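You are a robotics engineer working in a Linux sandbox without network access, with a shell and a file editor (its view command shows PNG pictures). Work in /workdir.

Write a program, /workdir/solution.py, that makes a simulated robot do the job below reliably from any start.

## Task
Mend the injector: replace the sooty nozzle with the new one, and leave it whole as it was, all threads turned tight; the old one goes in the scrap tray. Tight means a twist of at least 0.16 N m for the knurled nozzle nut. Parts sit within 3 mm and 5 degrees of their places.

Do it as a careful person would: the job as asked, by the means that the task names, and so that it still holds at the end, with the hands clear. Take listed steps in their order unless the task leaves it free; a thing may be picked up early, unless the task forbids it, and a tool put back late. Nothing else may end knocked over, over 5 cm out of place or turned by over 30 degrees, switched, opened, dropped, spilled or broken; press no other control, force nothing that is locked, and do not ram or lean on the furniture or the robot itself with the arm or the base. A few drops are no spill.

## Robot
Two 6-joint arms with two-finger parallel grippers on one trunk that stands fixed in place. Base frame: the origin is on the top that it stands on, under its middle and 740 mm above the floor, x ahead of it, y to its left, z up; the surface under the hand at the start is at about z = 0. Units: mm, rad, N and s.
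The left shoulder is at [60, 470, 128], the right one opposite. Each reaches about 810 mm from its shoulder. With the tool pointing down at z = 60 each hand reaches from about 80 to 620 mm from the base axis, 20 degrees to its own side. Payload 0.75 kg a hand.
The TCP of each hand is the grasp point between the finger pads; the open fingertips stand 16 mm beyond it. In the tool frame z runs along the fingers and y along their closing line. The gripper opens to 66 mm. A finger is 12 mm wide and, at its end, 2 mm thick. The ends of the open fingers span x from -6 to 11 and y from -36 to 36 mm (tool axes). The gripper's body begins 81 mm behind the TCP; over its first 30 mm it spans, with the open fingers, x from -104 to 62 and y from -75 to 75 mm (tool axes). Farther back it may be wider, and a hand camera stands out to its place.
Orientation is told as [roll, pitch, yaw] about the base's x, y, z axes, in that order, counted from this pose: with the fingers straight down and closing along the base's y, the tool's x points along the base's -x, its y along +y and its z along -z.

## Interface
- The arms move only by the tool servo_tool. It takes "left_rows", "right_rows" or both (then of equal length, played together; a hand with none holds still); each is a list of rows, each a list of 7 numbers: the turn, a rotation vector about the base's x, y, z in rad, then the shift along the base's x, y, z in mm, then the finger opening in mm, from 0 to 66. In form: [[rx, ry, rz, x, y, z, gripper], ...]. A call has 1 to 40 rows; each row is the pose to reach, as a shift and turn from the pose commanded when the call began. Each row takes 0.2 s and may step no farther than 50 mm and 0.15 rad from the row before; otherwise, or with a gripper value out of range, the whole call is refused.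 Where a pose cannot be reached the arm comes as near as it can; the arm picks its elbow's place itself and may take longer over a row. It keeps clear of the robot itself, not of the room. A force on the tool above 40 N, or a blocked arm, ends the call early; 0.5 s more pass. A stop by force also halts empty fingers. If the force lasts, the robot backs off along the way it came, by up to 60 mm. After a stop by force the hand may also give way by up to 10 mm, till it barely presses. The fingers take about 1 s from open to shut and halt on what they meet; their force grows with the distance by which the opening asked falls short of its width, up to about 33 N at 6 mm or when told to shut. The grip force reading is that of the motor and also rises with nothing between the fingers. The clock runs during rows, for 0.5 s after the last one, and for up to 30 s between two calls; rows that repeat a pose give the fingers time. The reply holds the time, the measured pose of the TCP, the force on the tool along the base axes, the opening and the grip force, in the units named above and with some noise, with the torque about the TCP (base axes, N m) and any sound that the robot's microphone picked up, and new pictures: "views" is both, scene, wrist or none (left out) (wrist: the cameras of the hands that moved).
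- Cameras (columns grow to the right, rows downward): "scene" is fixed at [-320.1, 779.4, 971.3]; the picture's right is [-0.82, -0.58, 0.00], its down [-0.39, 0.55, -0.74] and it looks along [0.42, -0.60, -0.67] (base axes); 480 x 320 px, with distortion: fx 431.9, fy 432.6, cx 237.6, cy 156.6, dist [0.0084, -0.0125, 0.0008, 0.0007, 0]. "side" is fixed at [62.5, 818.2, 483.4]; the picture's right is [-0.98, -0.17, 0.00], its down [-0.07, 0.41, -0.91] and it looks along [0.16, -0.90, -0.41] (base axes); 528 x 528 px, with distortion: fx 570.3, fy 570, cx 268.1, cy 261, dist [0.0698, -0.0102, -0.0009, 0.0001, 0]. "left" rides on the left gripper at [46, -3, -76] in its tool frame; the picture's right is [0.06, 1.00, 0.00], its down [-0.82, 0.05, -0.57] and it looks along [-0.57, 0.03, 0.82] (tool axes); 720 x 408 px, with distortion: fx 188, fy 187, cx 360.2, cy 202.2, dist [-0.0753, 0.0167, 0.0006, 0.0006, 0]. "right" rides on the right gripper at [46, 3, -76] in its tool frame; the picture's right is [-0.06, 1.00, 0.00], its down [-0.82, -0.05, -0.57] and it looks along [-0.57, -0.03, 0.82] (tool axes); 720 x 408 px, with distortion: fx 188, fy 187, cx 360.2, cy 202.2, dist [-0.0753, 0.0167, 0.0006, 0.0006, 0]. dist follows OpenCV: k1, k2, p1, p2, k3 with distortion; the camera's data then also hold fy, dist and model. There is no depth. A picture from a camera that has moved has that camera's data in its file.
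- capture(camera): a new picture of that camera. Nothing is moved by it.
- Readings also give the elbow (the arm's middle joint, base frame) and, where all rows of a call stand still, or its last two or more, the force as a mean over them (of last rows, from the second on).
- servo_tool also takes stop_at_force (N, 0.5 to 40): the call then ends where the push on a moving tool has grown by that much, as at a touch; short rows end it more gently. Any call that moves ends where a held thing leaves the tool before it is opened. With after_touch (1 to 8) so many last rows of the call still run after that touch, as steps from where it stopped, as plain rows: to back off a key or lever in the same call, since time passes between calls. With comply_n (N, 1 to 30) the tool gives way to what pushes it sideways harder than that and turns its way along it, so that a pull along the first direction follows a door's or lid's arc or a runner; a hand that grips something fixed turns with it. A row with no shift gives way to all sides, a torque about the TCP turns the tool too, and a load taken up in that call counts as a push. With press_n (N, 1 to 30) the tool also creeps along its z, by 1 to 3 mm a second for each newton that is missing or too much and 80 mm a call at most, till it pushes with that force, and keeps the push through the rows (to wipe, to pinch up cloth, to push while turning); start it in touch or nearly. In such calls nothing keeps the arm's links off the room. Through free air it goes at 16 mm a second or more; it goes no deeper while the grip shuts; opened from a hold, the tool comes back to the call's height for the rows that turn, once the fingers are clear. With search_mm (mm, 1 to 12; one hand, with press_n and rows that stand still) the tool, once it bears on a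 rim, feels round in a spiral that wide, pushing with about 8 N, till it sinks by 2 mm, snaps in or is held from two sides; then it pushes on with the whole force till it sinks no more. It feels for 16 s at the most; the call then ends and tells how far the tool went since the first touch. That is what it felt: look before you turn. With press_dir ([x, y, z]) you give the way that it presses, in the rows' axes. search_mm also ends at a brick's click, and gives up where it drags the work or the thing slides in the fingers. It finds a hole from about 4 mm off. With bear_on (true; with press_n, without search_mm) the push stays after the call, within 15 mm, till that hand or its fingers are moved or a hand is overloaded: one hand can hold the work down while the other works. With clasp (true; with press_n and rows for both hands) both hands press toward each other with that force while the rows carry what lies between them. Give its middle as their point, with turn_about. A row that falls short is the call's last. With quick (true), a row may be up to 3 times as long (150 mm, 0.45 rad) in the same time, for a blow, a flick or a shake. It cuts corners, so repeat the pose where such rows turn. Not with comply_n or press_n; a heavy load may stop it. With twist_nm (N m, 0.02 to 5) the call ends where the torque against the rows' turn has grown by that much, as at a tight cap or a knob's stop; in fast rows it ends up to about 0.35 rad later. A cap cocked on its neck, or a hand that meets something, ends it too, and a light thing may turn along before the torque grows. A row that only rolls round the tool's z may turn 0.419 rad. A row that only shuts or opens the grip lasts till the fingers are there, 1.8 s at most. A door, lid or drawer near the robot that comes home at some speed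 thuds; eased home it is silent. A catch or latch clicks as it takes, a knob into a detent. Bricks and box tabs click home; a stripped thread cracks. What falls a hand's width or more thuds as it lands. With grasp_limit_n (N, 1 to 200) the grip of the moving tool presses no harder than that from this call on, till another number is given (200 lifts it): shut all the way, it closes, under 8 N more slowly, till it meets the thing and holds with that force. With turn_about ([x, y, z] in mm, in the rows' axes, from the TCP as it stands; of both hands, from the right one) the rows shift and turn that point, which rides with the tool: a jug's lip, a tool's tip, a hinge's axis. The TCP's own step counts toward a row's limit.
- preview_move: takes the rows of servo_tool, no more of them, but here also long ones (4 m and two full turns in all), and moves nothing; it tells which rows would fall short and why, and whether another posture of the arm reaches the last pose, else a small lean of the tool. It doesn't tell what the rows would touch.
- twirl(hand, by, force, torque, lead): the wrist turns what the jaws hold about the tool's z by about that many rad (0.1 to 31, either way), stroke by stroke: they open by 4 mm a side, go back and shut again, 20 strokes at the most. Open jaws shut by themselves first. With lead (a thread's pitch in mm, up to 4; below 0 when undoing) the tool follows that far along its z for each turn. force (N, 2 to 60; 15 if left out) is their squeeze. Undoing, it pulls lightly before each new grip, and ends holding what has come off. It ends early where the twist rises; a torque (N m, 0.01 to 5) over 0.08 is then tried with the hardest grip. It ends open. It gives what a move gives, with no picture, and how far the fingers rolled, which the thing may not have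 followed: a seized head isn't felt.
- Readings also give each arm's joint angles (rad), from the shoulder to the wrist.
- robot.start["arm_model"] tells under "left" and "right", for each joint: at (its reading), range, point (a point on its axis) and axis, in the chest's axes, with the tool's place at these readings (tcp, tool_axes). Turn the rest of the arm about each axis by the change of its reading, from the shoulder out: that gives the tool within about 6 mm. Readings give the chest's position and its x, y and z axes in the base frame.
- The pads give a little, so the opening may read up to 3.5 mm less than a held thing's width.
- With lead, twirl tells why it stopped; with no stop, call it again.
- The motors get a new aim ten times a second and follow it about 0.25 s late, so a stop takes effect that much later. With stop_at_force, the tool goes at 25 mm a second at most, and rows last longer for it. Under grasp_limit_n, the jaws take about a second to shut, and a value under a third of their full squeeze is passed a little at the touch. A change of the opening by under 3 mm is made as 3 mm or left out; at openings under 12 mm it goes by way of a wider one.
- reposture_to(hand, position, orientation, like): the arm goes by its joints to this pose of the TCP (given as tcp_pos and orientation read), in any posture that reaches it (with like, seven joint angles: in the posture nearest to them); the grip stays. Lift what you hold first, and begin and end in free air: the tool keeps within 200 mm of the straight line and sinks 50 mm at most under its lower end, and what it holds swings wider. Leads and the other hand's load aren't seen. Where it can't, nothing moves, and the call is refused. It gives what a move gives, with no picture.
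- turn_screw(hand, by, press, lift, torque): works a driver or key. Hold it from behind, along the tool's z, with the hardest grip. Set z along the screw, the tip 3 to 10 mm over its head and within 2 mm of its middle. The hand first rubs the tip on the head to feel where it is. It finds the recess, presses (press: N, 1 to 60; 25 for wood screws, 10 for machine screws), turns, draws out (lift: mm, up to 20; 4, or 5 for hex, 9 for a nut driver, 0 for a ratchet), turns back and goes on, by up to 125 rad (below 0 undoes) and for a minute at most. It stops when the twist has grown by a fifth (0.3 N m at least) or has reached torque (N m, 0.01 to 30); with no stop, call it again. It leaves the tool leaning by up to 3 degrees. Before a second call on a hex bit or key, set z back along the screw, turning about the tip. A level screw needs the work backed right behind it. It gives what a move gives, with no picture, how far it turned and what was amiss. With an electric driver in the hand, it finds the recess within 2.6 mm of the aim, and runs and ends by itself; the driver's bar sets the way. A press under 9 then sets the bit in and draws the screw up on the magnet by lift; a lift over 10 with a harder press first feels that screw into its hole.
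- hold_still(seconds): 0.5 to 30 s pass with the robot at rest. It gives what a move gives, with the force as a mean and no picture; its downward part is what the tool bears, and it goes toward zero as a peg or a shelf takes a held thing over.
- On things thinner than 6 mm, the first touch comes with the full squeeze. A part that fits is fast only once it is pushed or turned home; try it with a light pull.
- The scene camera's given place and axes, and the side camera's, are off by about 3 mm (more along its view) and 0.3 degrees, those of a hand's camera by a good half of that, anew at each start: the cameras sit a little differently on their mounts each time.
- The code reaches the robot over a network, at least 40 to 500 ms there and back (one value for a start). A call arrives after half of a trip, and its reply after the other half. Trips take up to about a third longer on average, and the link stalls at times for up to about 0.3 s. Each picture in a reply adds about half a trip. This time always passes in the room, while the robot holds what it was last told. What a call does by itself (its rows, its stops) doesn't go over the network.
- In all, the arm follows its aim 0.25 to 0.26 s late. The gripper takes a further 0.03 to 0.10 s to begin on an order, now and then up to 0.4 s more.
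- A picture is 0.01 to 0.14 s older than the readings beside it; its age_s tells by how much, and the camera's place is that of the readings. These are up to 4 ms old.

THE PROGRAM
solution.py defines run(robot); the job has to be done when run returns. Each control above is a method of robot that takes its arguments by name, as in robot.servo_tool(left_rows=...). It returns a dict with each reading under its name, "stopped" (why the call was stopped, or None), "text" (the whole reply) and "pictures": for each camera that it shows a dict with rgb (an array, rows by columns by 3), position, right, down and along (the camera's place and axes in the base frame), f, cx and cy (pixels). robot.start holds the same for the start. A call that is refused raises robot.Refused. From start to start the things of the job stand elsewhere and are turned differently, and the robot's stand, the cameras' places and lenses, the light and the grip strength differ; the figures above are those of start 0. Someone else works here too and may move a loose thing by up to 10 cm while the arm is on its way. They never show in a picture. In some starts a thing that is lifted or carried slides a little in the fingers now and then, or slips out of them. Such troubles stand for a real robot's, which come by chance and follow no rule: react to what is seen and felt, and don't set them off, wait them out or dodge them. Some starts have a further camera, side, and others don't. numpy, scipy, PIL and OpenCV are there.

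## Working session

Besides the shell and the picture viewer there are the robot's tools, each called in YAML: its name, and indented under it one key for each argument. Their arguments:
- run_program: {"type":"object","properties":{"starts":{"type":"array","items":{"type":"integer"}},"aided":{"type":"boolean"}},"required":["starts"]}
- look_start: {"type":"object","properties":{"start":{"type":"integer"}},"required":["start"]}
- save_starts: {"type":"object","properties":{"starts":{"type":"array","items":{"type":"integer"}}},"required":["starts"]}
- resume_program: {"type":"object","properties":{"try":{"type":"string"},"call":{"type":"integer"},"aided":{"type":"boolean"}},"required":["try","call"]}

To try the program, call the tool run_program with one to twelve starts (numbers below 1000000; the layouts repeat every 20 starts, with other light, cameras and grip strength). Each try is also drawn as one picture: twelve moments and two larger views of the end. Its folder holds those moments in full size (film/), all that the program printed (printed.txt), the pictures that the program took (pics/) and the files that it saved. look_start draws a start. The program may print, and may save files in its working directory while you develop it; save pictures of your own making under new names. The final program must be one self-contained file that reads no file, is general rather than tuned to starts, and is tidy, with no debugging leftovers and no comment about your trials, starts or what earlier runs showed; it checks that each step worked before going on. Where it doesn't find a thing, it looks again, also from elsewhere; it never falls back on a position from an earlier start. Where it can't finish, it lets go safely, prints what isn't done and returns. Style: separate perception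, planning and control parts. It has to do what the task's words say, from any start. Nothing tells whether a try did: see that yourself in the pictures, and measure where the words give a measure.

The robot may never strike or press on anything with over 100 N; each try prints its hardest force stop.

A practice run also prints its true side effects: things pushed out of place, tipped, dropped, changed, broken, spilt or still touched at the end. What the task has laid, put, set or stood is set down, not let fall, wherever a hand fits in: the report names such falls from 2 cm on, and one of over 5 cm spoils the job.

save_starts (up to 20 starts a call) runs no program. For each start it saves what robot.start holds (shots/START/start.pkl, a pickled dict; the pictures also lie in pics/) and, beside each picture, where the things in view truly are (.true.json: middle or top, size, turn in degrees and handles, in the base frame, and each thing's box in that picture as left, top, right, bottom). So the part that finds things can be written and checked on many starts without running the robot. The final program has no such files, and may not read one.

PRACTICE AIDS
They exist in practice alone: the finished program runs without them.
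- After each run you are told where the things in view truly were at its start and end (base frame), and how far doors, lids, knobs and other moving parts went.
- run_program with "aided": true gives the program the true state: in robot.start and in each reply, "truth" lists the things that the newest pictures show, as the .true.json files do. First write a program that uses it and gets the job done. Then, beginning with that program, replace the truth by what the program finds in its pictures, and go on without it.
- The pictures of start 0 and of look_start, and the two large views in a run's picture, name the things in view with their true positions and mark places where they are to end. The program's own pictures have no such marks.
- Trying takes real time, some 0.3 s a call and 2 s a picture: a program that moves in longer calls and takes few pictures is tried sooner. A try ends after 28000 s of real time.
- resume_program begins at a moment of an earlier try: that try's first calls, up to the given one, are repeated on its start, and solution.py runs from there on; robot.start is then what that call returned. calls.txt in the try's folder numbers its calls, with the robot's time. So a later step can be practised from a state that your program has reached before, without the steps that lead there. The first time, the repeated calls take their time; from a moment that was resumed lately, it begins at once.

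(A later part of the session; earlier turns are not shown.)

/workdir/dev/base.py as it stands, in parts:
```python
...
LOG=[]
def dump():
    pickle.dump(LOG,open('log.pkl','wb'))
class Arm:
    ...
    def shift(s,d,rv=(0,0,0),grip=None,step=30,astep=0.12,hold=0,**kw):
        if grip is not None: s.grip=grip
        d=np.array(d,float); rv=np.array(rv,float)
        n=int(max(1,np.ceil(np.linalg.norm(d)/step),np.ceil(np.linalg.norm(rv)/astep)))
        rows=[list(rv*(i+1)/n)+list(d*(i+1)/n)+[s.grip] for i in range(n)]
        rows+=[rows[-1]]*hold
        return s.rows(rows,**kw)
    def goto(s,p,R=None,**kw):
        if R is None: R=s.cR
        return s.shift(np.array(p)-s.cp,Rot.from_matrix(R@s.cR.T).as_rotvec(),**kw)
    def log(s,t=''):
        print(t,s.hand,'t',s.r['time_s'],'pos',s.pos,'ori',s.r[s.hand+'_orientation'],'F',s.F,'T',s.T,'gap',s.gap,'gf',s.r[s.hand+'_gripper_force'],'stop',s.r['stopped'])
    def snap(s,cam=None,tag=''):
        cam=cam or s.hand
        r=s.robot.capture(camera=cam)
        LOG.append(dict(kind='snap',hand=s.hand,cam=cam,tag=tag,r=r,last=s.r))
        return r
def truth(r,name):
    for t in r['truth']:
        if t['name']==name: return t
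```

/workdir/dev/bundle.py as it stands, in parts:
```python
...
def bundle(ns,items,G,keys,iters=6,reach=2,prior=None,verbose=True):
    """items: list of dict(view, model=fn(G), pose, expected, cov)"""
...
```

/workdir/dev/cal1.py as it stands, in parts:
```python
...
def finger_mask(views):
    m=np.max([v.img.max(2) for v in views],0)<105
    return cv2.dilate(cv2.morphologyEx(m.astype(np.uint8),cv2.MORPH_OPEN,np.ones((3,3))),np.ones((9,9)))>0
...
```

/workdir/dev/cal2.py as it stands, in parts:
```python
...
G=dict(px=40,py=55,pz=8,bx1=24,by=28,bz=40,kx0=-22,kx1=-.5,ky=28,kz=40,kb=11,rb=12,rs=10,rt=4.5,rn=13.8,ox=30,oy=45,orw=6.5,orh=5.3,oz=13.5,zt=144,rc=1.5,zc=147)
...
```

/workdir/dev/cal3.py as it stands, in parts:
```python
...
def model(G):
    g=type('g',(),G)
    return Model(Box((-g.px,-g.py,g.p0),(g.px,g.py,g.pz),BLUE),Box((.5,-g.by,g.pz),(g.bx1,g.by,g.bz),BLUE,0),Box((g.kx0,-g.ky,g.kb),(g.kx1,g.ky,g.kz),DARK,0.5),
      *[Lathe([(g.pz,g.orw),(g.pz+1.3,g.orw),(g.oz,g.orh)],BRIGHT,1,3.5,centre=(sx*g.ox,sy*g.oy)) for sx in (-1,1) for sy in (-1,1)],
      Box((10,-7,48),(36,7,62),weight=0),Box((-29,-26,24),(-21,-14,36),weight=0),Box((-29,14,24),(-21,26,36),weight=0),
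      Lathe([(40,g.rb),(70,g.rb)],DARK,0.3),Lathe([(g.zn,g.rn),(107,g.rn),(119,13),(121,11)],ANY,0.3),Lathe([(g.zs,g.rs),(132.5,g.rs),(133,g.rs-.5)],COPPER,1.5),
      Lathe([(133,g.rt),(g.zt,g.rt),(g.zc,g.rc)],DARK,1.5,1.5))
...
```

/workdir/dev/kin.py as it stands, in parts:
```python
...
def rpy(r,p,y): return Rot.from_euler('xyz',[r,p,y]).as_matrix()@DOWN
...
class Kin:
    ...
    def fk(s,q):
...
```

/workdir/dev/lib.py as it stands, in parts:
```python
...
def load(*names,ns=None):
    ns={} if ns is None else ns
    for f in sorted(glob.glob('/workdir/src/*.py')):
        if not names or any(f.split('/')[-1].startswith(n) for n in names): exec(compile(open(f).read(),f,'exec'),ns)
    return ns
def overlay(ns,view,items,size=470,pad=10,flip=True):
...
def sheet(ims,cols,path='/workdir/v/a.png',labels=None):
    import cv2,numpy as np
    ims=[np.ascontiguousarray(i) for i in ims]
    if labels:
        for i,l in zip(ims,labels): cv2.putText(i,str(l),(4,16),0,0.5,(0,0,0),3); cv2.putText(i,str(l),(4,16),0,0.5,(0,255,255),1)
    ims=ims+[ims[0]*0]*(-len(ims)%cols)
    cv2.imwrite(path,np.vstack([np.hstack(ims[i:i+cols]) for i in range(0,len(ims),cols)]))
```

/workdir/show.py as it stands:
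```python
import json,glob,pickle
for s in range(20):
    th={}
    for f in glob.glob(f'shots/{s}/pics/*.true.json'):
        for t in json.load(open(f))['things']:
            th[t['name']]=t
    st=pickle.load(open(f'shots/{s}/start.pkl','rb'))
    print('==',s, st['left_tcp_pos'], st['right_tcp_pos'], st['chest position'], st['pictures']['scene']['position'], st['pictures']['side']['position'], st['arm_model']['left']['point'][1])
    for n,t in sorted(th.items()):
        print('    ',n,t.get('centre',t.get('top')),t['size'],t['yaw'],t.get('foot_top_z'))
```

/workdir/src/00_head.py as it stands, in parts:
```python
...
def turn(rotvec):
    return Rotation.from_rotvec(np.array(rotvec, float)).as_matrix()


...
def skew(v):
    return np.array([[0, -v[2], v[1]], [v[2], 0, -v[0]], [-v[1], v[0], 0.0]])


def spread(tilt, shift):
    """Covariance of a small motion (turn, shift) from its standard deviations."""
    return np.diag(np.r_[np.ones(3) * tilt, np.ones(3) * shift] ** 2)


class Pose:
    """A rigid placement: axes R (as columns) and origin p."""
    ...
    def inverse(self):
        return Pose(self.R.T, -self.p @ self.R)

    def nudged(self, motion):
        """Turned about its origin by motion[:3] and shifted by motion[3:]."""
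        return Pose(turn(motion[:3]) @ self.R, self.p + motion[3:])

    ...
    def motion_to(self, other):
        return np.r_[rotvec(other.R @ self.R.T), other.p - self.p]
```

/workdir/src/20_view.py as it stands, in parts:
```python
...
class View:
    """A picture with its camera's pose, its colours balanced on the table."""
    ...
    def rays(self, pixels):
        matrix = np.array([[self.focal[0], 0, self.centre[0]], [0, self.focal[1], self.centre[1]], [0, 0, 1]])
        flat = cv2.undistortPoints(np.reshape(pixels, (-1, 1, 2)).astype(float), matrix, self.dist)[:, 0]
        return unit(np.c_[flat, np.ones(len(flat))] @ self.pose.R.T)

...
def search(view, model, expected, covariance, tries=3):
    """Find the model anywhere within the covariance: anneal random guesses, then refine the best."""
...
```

View /workdir/v/a.png

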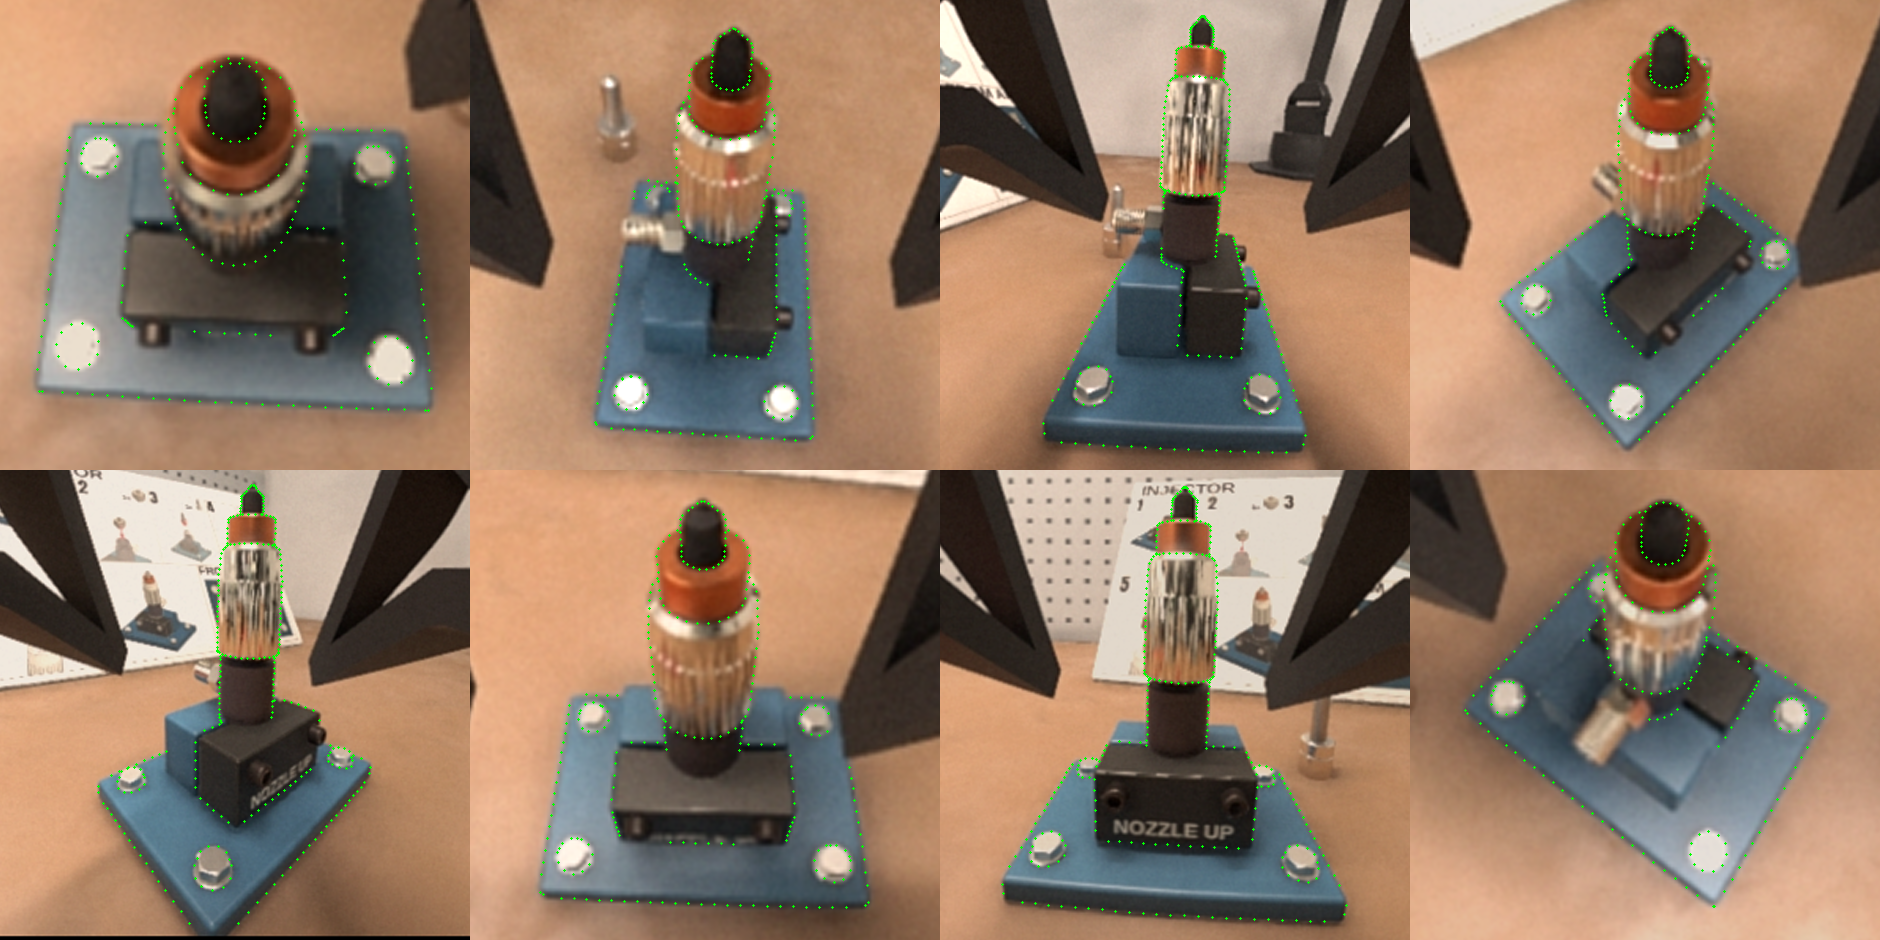

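```bash
cd /workdir; cat > dev/cal4.py <<'E'
from cal3 import *
from kin import Kin,J,rpy
G.update({'px': 41.51, 'py': 57.54, 'pz': 9.85, 'kx0': -23.5, 'kx1': 1.2, 'ky': 29.68, 'kz': 41.64, 'kb': 11.92, 'rb': 12.63, 'rs': 10.44, 'rt': 4.86, 'rn': 14.22, 'ox': 28.95, 'oy': 45.99, 'orw': 6.27, 'orh': 5.02, 'oz': 15.03, 'zt': 142.59, 'rc': 0.73, 'zc': 147.6, 'zs': 120.88, 'zn': 73.49})
if __name__=='__main__':
    L=pickle.load(open('runs/003_start0/log.pkl','rb')); K=Kin(L[0]['r'],'left')
    S=[e for e in L if e['kind']=='snap']
    mount=Pose(turn(np.radians([-28.06,-26.52,83.69])),[46.6,-2.8,-75.25])
    T=[Pose(rpy(*e['last']['left_orientation']),e['last']['left_tcp_pos']) for e in S]
    V=[View(e['r']['pictures']['left'],t@mount) for e,t in zip(S,T)]
    for v in V: v.img=v.rgb
    fm=finger_mask(V); o=Pose(None,(275,50,0)); M=model(G); D=[]
    for v,t,e in zip(V,T,S):
        v.free=(~fm).astype(np.uint8); A=np.eye(6); A[3:,:3]=-skew(o.p-v.pose.p); C=A@spread(0.04,6)@A.T
        f=search(v,M,o,C); true=o@f.pose.inverse()@t; m=t.motion_to(true)
        q=np.array(e['last']['left_joint angles'])[J]; Jc=K.fk(q)[2]; Jc=np.vstack([Jc[3:],Jc[:3]])
        D.append((m,Jc,t,e['tag'],q))
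    w=np.array([100,100,100,1,1,1.])
    def rowsA(Jc,t): return np.c_[Jc,np.vstack([np.zeros((3,3)),t.R]),np.vstack([t.R,np.zeros((3,3))])]
    A=np.vstack([rowsA(d[1],d[2])*w[:,None] for d in D]); b=np.concatenate([d[0]*w for d in D])
    pr=np.r_[np.ones(6)*1,np.ones(3)*0.1,np.ones(3)*20]
    x=np.linalg.lstsq(np.vstack([A,np.diag(pr)]),np.r_[b,np.zeros(12)],rcond=None)[0]
    print(np.degrees(x[:6]),x[6:9],np.degrees(x[9:]))
    for m,Jc,t,tag,q in D:
        r=m-rowsA(Jc,t)@x
        print(tag[:1],t.p,m[3:],np.degrees(m[:3]),'res',r[3:],np.degrees(r[:3]))
E
python3 dev/cal4.py | tr -s ' '
```

```text
[-0.64 0.63 -1.06 -0.4 2.41 -1.25] [ 0.83 -0.4 -6.43] [ 0.12 0.19 -0.07]
 [274. 52.3 229.2] [3.73 5.86 6.52] [ 1.91 0.75 -0.47] res [ 0.72 -0.73 -0.18] [ 0.07 0.01 -0.01]
 [274. 50.1 165.9] [3.07 6.06 6.05] [ 1.89 0.88 -0.55] res [-0.25 -0.04 -0.79] [ 0.06 0.13 -0.01]
s [276.2 49.9 167.7] [3.4 5.32 7. ] [ 2.06 0.91 -0.59] res [ 0.13 -0.85 0.21] [ 0.23 0.17 -0.05]
s [280.4 51. 170.3] [3.44 5.9 6.64] [ 1.93 0.96 -0.56] res [ 0.25 -0.35 -0.12] [ 0.1 0.2 -0.03]
s [279.4 50.2 170.8] [3.2 5.99 6.46] [ 1.9 0.92 -0.58] res [-0.02 -0.25 -0.3 ] [ 0.07 0.16 -0.04]
s [275. 50.2 167.4] [3.5 6.06 6.84] [ 1.92 0.86 -0.48] res [ 0.21 -0.08 0.02] [0.09 0.11 0.05]
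s [271.7 50.1 165.3] [3.41 6.03 6.62] [ 1.92 0.95 -0.48] res [ 0.07 -0. -0.24] [0.09 0.21 0.06]
s [268. 50. 162.8] [3.12 5.91 7.06] [ 1.92 0.81 -0.59] res [-0.27 -0.04 0.16] [ 0.09 0.08 -0.04]
s [268.3 50.4 163. ] [3.06 5.86 7.2 ] [ 1.85 0.87 -0.56] res [-0.33 -0.1 0.3 ] [ 0.02 0.14 -0.03]
s [273. 50.4 166.4] [3.09 6.32 7. ] [ 1.82 0.79 -0.5 ] res [-0.23 0.22 0.17] [-0.01 0.05 0.03]
s [273.3 52.9 163.9] [3.47 5.68 7.05] [ 2.03 0.84 -0.64] res [ 0.17 -0.35 0.16] [ 0.2 0.08 -0.1 ]
s [273.5 57.2 160.6] [3.35 5.52 6.92] [ 1.93 0.92 -0.6 ] res [ 0.08 -0.42 -0.04] [ 0.11 0.14 -0.06]
s [274.2 55.6 164. ] [3.52 5.78 6.86] [ 1.9 0.98 -0.66] res [ 0.27 -0.24 -0.04] [ 0.07 0.22 -0.12]
s [274.3 52.9 169. ] [3.48 5.77 6.88] [ 1.99 0.91 -0.53] res [ 0.23 -0.34 0.04] [0.16 0.17 0.01]
s [274.1 48.9 174. ] [3.13 6.04 6.99] [ 1.9 0.87 -0.54] res [-0.12 -0.19 0.24] [ 0.06 0.14 -0.01]
s [274.9 44.8 174.7] [3.43 6.15 7.04] [ 1.88 0.91 -0.53] res [ 0.14 -0.15 0.35] [ 0.04 0.2 -0. ]
s [274.6 45.3 173. ] [3.21 6.36 7.07] [ 1.83 0.88 -0.61] res [-0.09 0.12 0.35] [-0.01 0.16 -0.09]
s [273.3 49. 165.1] [3.58 6.02 7.07] [ 1.8 0.84 -0.59] res [ 0.25 -0.06 0.23] [-0.03 0.09 -0.05]
s [273.5 50.4 165.4] [3.63 6.1 6.82] [ 1.82 0.89 -0.62] res [ 0.31 0.05 -0.07] [-0.01 0.13 -0.08]
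s [273.7 50.6 170.3] [3.61 5.9 7.1 ] [ 1.95 0.96 -0.6 ] res [ 0.31 -0.2 0.22] [ 0.12 0.21 -0.07]
s [273.9 50.4 169.3] [3.63 6.02 6.67] [ 1.8 0.99 -0.59] res [ 0.33 -0.08 -0.2 ] [-0.03 0.24 -0.06]
s [274.2 49.9 166.7] [3.58 6.31 6.85] [ 1.8 0.91 -0.63] res [0.29 0.2 0.01] [-0.04 0.16 -0.1 ]
s [274. 50.3 164.3] [3.75 5.96 6.87] [ 1.93 0.91 -0.62] res [ 0.45 -0.14 0.04] [ 0.1 0.17 -0.08]
s [274. 50.5 160.7] [3.47 5.96 6.89] [ 1.87 0.83 -0.68] res [ 0.17 -0.12 0.05] [ 0.04 0.09 -0.14]
s [273.8 50.9 161.1] [3.41 5.95 7.32] [ 1.81 0.85 -0.67] res [ 0.1 -0.11 0.46] [-0.02 0.1 -0.13]
s [273.7 50.8 165.1] [3.59 6.12 7.06] [ 1.93 0.94 -0.65] res [0.3 0.04 0.2 ] [ 0.1 0.18 -0.12]
 [273.4 50.8 183.4] [3.24 6.99 6.87] [ 2.03 0.38 -0.41] res [-0.49 -0.48 -0. ] [-0.09 -0.31 0.15]
 [272.3 98.6 148.8] [3.3 7.71 6.25] [ 1.86 0.7 -0.76] res [ 0.09 0.5 -0.5 ] [-0.16 -0.05 0.02]
 [272.1 101.3 109.3] [0.45 7.47 2.87] [ 0.57 1.07 -1.63] res [-0.68 0.61 -1.55] [-0.87 0.34 -0.04]
 [272.7 101.2 84.4] [-2. 1.99 4.13] [-1.23 0.98 -2.41] res [-1.39 -0.87 -1.92] [-0.82 0.64 -0.18]
 [273.2 103.2 191.5] [3.75 6.67 6.57] [ 2.08 0.62 -0.54] res [ 0.65 -0.48 -0.68] [-0.01 -0.15 0.06]
 [274.5 51.9 189.6] [3.88 6.73 6.56] [ 2.06 0.92 -0.55] res [ 0.71 -0.36 -0.16] [ 0.07 0.17 -0. ]
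 [239.5 85.2 148.7] [3.15 7.44 6.63] [ 1.81 0.55 -0.6 ] res [ 0.12 1.22 -0.18] [-0.28 -0.05 -0.03]
 [239.7 87.5 110.6] [3.27 7.88 2.82] [ 1.9 0.08 -0.24] res [-0.16 0.87 -1.44] [-0.53 0.26 -0.24]
 [240.7 87.6 84.6] [9.02 4.8 5.34] [ 0.36 -2.18 0.86] res [ 0.41 -0.11 -1.35] [-0.94 0.03 -0.33]
 [238.7 87.9 190. ] [3.27 6.94 7.36] [ 2.02 0.61 -0.59] res [0.15 0.67 0.1 ] [ 0. -0.08 -0.01]
 [271.6 51.8 190.4] [3.22 6.04 6.94] [ 1.86 0.79 -0.51] res [-0.01 -0.24 0.17] [0.03 0.07 0.02]
 [227.2 50.9 147.5] [2.99 5.98 7.73] [ 1.91 0.36 -0.43] res [-0.5 0.79 0.79] [-0.08 -0.11 -0.07]
 [224.2 51.6 109.5] [3.4 5.24 6.94] [ 1.83 -0.6 0.47] res [0.31 0.6 0.24] [-0.39 -0.26 -0.08]
 [224.2 51.5 83.8] [3.57 3.55 7.52] [ 1.24 -1.47 0.76] res [ 0.71 -0.04 0.35] [-0.65 -0.33 -0.35]
 [224.1 52.7 190. ] [3.31 6.28 7.81] [ 1.97 0.56 -0.62] res [-0.35 0.7 0.82] [ 0.08 0.03 -0.1 ]
 [272.7 50.7 190.2] [3.77 5.85 6.64] [ 1.81 0.93 -0.45] res [ 0.22 -0.03 -0.15] [0.05 0.3 0.06]
 [232. 24.7 164. ] [3.83 5.25 7.5 ] [ 1.94 0.61 -0.28] res [-0.12 0.18 0.66] [0.03 0.22 0.03]
 [232.5 22.4 121.5] [2.45 2.9 8.56] [ 1.9 -0.04 0.55] res [ 0.08 -0.7 1.47] [-0.19 -0.2 0. ]
 [231.8 19.8 170.4] [3.8 5.26 8.28] [ 1.99 0.57 -0.52] res [-0.58 -0.06 1.46] [ 0.19 0.11 -0.03]
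 [273.1 49.9 190. ] [4.62 7.26 6.95] [ 1.76 0.46 -0.55] res [-0.07 -0.14 0.02] [-0.35 -0.02 0. ]
 [287.4 59.4 169.1] [5.03 6.74 7.07] [ 1.76 0.7 -0.52] res [ 0.5 -0.61 0.08] [-0.32 0.13 0.06]
 [307.5 51.7 173.4] [4.6 6.46 6.84] [ 1.6 0.51 -0.5 ] res [-0.04 -0.99 0.14] [-0.41 0.01 0.04]
```

```bash
cd /workdir
cat > dev/e3.py <<'E'
def run(robot):
    LOG.append(dict(kind='start',r=robot.start))
    R=Arm(robot,'right'); L=Arm(robot,'left')
    c=np.array(truth(robot.start,'sooty nozzle')['centre'])
    R.goto([250,-330,320]); L.goto([250,330,320])
    for A,sg in ((L,1),(R,-1)):
        A.goto([200,sg*250,300],rpy(0,0.6,0),hold=1)
        for g in (66,45,28,20,9,0):
            A.shift([0,0,0],grip=g,hold=5); A.snap(tag='gap')
        A.goto([250,sg*150,260],rpy(0,0,0),grip=66)
        A.goto([c[0],c[1],215]); A.goto([c[0],c[1],185],step=10)
        for yaw in (0.5,0,-0.7,-1.4,-2.1,-2.8,-3.5,-4.0):
            A.goto(A.cp,rpy(0,0,sg*yaw),hold=1,astep=0.14); A.snap(tag='yaw')
        A.goto(A.cp,rpy(0,0,-sg*2),astep=0.14);A.goto(A.cp,rpy(0,0,0),astep=0.14)
        A.goto([c[0],c[1],215]); A.goto([250,sg*330,320])
    dump()
E
cat dev/base.py dev/e3.py > solution.py
```

```text
(no output)
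```

run_program:
  starts: [6,13,15]
  aided: true

```text
start 6: the program ran to its end; ended at 126 s after 74 calls; force stops 0; side effects: none; picture: runs/004_start6/film.png
truly, at the start (base frame, mm): new nozzle middle [342.0, -105.0, 27.0], turned -79.0 degrees; copper sealing sleeve middle [225.0, 0.0, 127.0], turned -90.0 degrees; knurled nozzle nut middle [225.0, 0.0, 97.0], turned -90.0 degrees; sooty nozzle middle [225.0, 0.0, 121.0], turned -90.0 degrees; scrap top [111.0, 202.0, 4.0], turned -110.0 degrees; leaflet middle [552.0, -85.0, 133.0], turned -75.0 degrees; scrap tray middle [111.0, 202.0, 13.0], turned -110.0 degrees
truly, at the end (base frame, mm): new nozzle middle [342.0, -105.0, 27.0], turned -79.0 degrees; copper sealing sleeve middle [225.0, 0.0, 127.0], turned -90.0 degrees; knurled nozzle nut middle [225.0, 0.0, 97.0], turned -90.0 degrees; sooty nozzle middle [225.0, 0.0, 121.0], turned -90.0 degrees; scrap top [111.0, 202.0, 4.0], turned -110.0 degrees; scrap tray middle [111.0, 202.0, 13.0], turned -110.0 degrees; drive gear middle [320.0, 564.0, 29.0], turned -90.0 degrees; pump vane middle [240.0, 581.0, 16.0], turned -90.0 degrees; brass thumb nut middle [170.0, 570.0, 8.0], turned -90.0 degrees; shaft rack middle [320.0, 600.0, 13.0], turned -90.0 degrees; vane rack middle [240.0, 600.0, 6.0], turned -90.0 degrees; leaflet middle [552.0, -85.0, 133.0], turned -75.0 degrees

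start 13: the program ran to its end; ended at 94 s after 74 calls; force stops 0; side effects: none; picture: runs/004_start13/film.png
truly, at the start (base frame, mm): new nozzle middle [122.0, -178.0, 27.0], turned 74.0 degrees; copper sealing sleeve middle [225.0, 0.0, 127.0], turned -90.0 degrees; knurled nozzle nut middle [225.0, 0.0, 97.0], turned -90.0 degrees; sooty nozzle middle [225.0, 0.0, 121.0], turned -90.0 degrees; scrap top [152.0, 194.0, 4.0], turned -89.0 degrees; scrap tray middle [152.0, 194.0, 13.0], turned -89.0 degrees; leaflet middle [544.0, 17.0, 133.0], turned -98.0 degrees
truly, at the end (base frame, mm): new nozzle middle [122.0, -178.0, 27.0], turned 74.0 degrees; copper sealing sleeve middle [225.0, 0.0, 127.0], turned -90.0 degrees; knurled nozzle nut middle [225.0, 0.0, 97.0], turned -90.0 degrees; sooty nozzle middle [225.0, 0.0, 121.0], turned -90.0 degrees; scrap top [152.0, 194.0, 4.0], turned -89.0 degrees; scrap tray middle [152.0, 194.0, 13.0], turned -89.0 degrees; pump vane middle [240.0, 543.0, 16.0], turned -90.0 degrees; drive gear middle [320.0, 564.0, 29.0], turned -90.0 degrees; pump vane middle [240.0, 581.0, 16.0], turned -90.0 degrees; shaft rack middle [320.0, 600.0, 13.0], turned -90.0 degrees; vane rack middle [240.0, 600.0, 6.0], turned -90.0 degrees; pump rotor middle [320.0, 636.0, 26.0], turned -90.0 degrees

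start 15: the program ran to its end; ended at 97 s after 74 calls; force stops 0; side effects: none; picture: runs/004_start15/film.png
truly, at the start (base frame, mm): new nozzle middle [353.0, 42.0, 27.0], turned 177.0 degrees; copper sealing sleeve middle [275.0, 0.0, 127.0], turned -90.0 degrees; knurled nozzle nut middle [275.0, 0.0, 97.0], turned -90.0 degrees; sooty nozzle middle [275.0, 0.0, 121.0], turned -90.0 degrees; scrap top [244.0, 166.0, 4.0], turned -121.0 degrees; scrap tray middle [244.0, 166.0, 13.0], turned -121.0 degrees; leaflet middle [540.0, -92.0, 133.0], turned -74.0 degrees
truly, at the end (base frame, mm): new nozzle middle [353.0, 42.0, 27.0], turned 177.0 degrees; copper sealing sleeve middle [275.0, 0.0, 127.0], turned -90.0 degrees; knurled nozzle nut middle [275.0, 0.0, 97.0], turned -90.0 degrees; sooty nozzle middle [275.0, 0.0, 121.0], turned -90.0 degrees; scrap top [244.0, 166.0, 4.0], turned -121.0 degrees; scrap tray middle [244.0, 166.0, 13.0], turned -121.0 degrees; drive gear middle [370.0, 564.0, 29.0], turned -90.0 degrees; vane rack middle [290.0, 600.0, 6.0], turned -90.0 degrees; shaft rack middle [370.0, 600.0, 13.0], turned -90.0 degrees; leaflet middle [540.0, -92.0, 133.0], turned -74.0 degrees
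```

```bash
cd /workdir; cat > dev/cal5.py <<'E'
from cal4 import *
from scipy.optimize import least_squares
NOM=dict(left=Pose(turn(np.radians([-28.08,-26.44,83.61])),[46.45,-2.79,-75.36]),right=Pose(turn(np.radians([-26.87,-28.52,90.21])),[46.48,2.76,-77.03]))
st=pickle.load(open('shots/8/start.pkl','rb')); v=View(st['pictures']['right'],NOM['right'])
for px,y in (((180,209),-55),((297,167),-34),((301,183),-34),((258,322),-34)):
    r=v.rays(np.array([px]))[0]; print(v.pose.p+r*(y-v.pose.p[1])/r[1])
M=model(G); OUT={}
for run,c in (('004_start6',(225,0,0)),('004_start13',(225,0,0)),('004_start15',(275,0,0))):
  L=pickle.load(open(f'runs/{run}/log.pkl','rb')); o=Pose(None,c)
  for h in ('left','right'):
    K=Kin(L[0]['r'],h); S=[e for e in L if e['kind']=='snap' and e['hand']==h and e['tag']=='yaw']
    T=[Pose(rpy(*e['last'][h+'_orientation']),e['last'][h+'_tcp_pos']) for e in S]
    V=[View(e['r']['pictures'][h],t@NOM[h]) for e,t in zip(S,T)]
    mx=np.max([v.image.max(2) for v in V],0); fm=cv2.dilate((mx<0.33).astype(np.uint8),np.ones((9,9)))
    C=[];Q=[];W=[];sup=[]
    for v,t,e in zip(V,T,S):
        v.free=1-fm; A=np.eye(6); A[3:,:3]=-skew(o.p-v.pose.p)
        f=search(v,M,o,A@spread(0.05,8)@A.T); C.append(f.pose.inverse()@v.pose); W.append(np.linalg.cholesky(np.linalg.inv(f.covariance+spread(0.0005,0.1))).T); sup.append(f.support)
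        Q.append(K.ik(t.p,t.R,np.array(e['last'][h+'_joint angles'])[J]))
    def res(x):
        m=NOM[h].nudged(x[6:12]); r=[]
        for c_,q,w in zip(C,Q,W):
            p,R,_=K.fk(q+x[:6]); r.append(w@o.motion_to(Pose(R,p)@m@c_.inverse()))
        return np.r_[np.concatenate(r),x[8]*1e3,x[11]]
    s=least_squares(res,np.zeros(12),x_scale=[.01]*9+[1]*3); x=s.x
    print(run,h,'sup',np.round(sup,2),'rms',np.sqrt(np.mean(s.fun**2)).round(2),'dq',np.degrees(x[:6]),'mount',np.degrees(x[6:9]),x[9:])
    OUT[run,h]=x
pickle.dump(OUT,open('dev/cal5.pkl','wb'))
E
python3 dev/cal5.py
```

```text
[ 16.75 -55.   -33.49]
[  6.36 -34.    16.51]
[ -3.42 -34.    16.13]
[-16.28 -34.   -52.17]
004_start6 left sup [0.82 0.77 0.79 0.72 0.74 0.76 0.8  0.79] rms 0.97 dq [-0.02  0.69 -1.56 -0.99  1.98  1.5 ] mount [-0.02  0.22  0.  ] [-2.9  -0.52  0.05]
004_start6 right sup [0.82 0.78 0.82 0.82 0.78 0.84 0.84 0.78] rms 1.12 dq [ 0.18  0.07  0.38 -0.29 -0.47 -0.09] mount [-0.08  0.24  0.  ] [-1.67 -0.77 -0.25]
004_start13 left sup [0.83 0.8  0.79 0.78 0.79 0.83 0.82 0.77] rms 0.95 dq [ 0.55  0.03  0.52 -0.38 -1.54 -1.68] mount [-0.19  0.28  0.  ] [-2.86  1.26 -0.1 ]
004_start13 right sup [0.79 0.77 0.81 0.74 0.78 0.83 0.8  0.75] rms 0.8 dq [ 1.15  0.14 -0.35 -1.74 -0.92  3.62] mount [-0.23  0.23 -0.  ] [0.68 0.41 0.11]
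004_start15 left sup [0.79 0.77 0.78 0.72 0.8  0.8  0.85 0.81] rms 0.9 dq [ 0.76  0.37 -0.15 -1.35 -0.48  1.32] mount [0.09 0.03 0.  ] [-3.17  1.06 -0.09]
004_start15 right sup [0.78 0.79 0.8  0.75 0.8  0.83 0.81 0.75] rms 1.06 dq [ 1.25 -0.51  1.37 -1.39 -3.11  2.02] mount [-0.29  0.17 -0.  ] [-1.34 -0.25  0.7 ]
```

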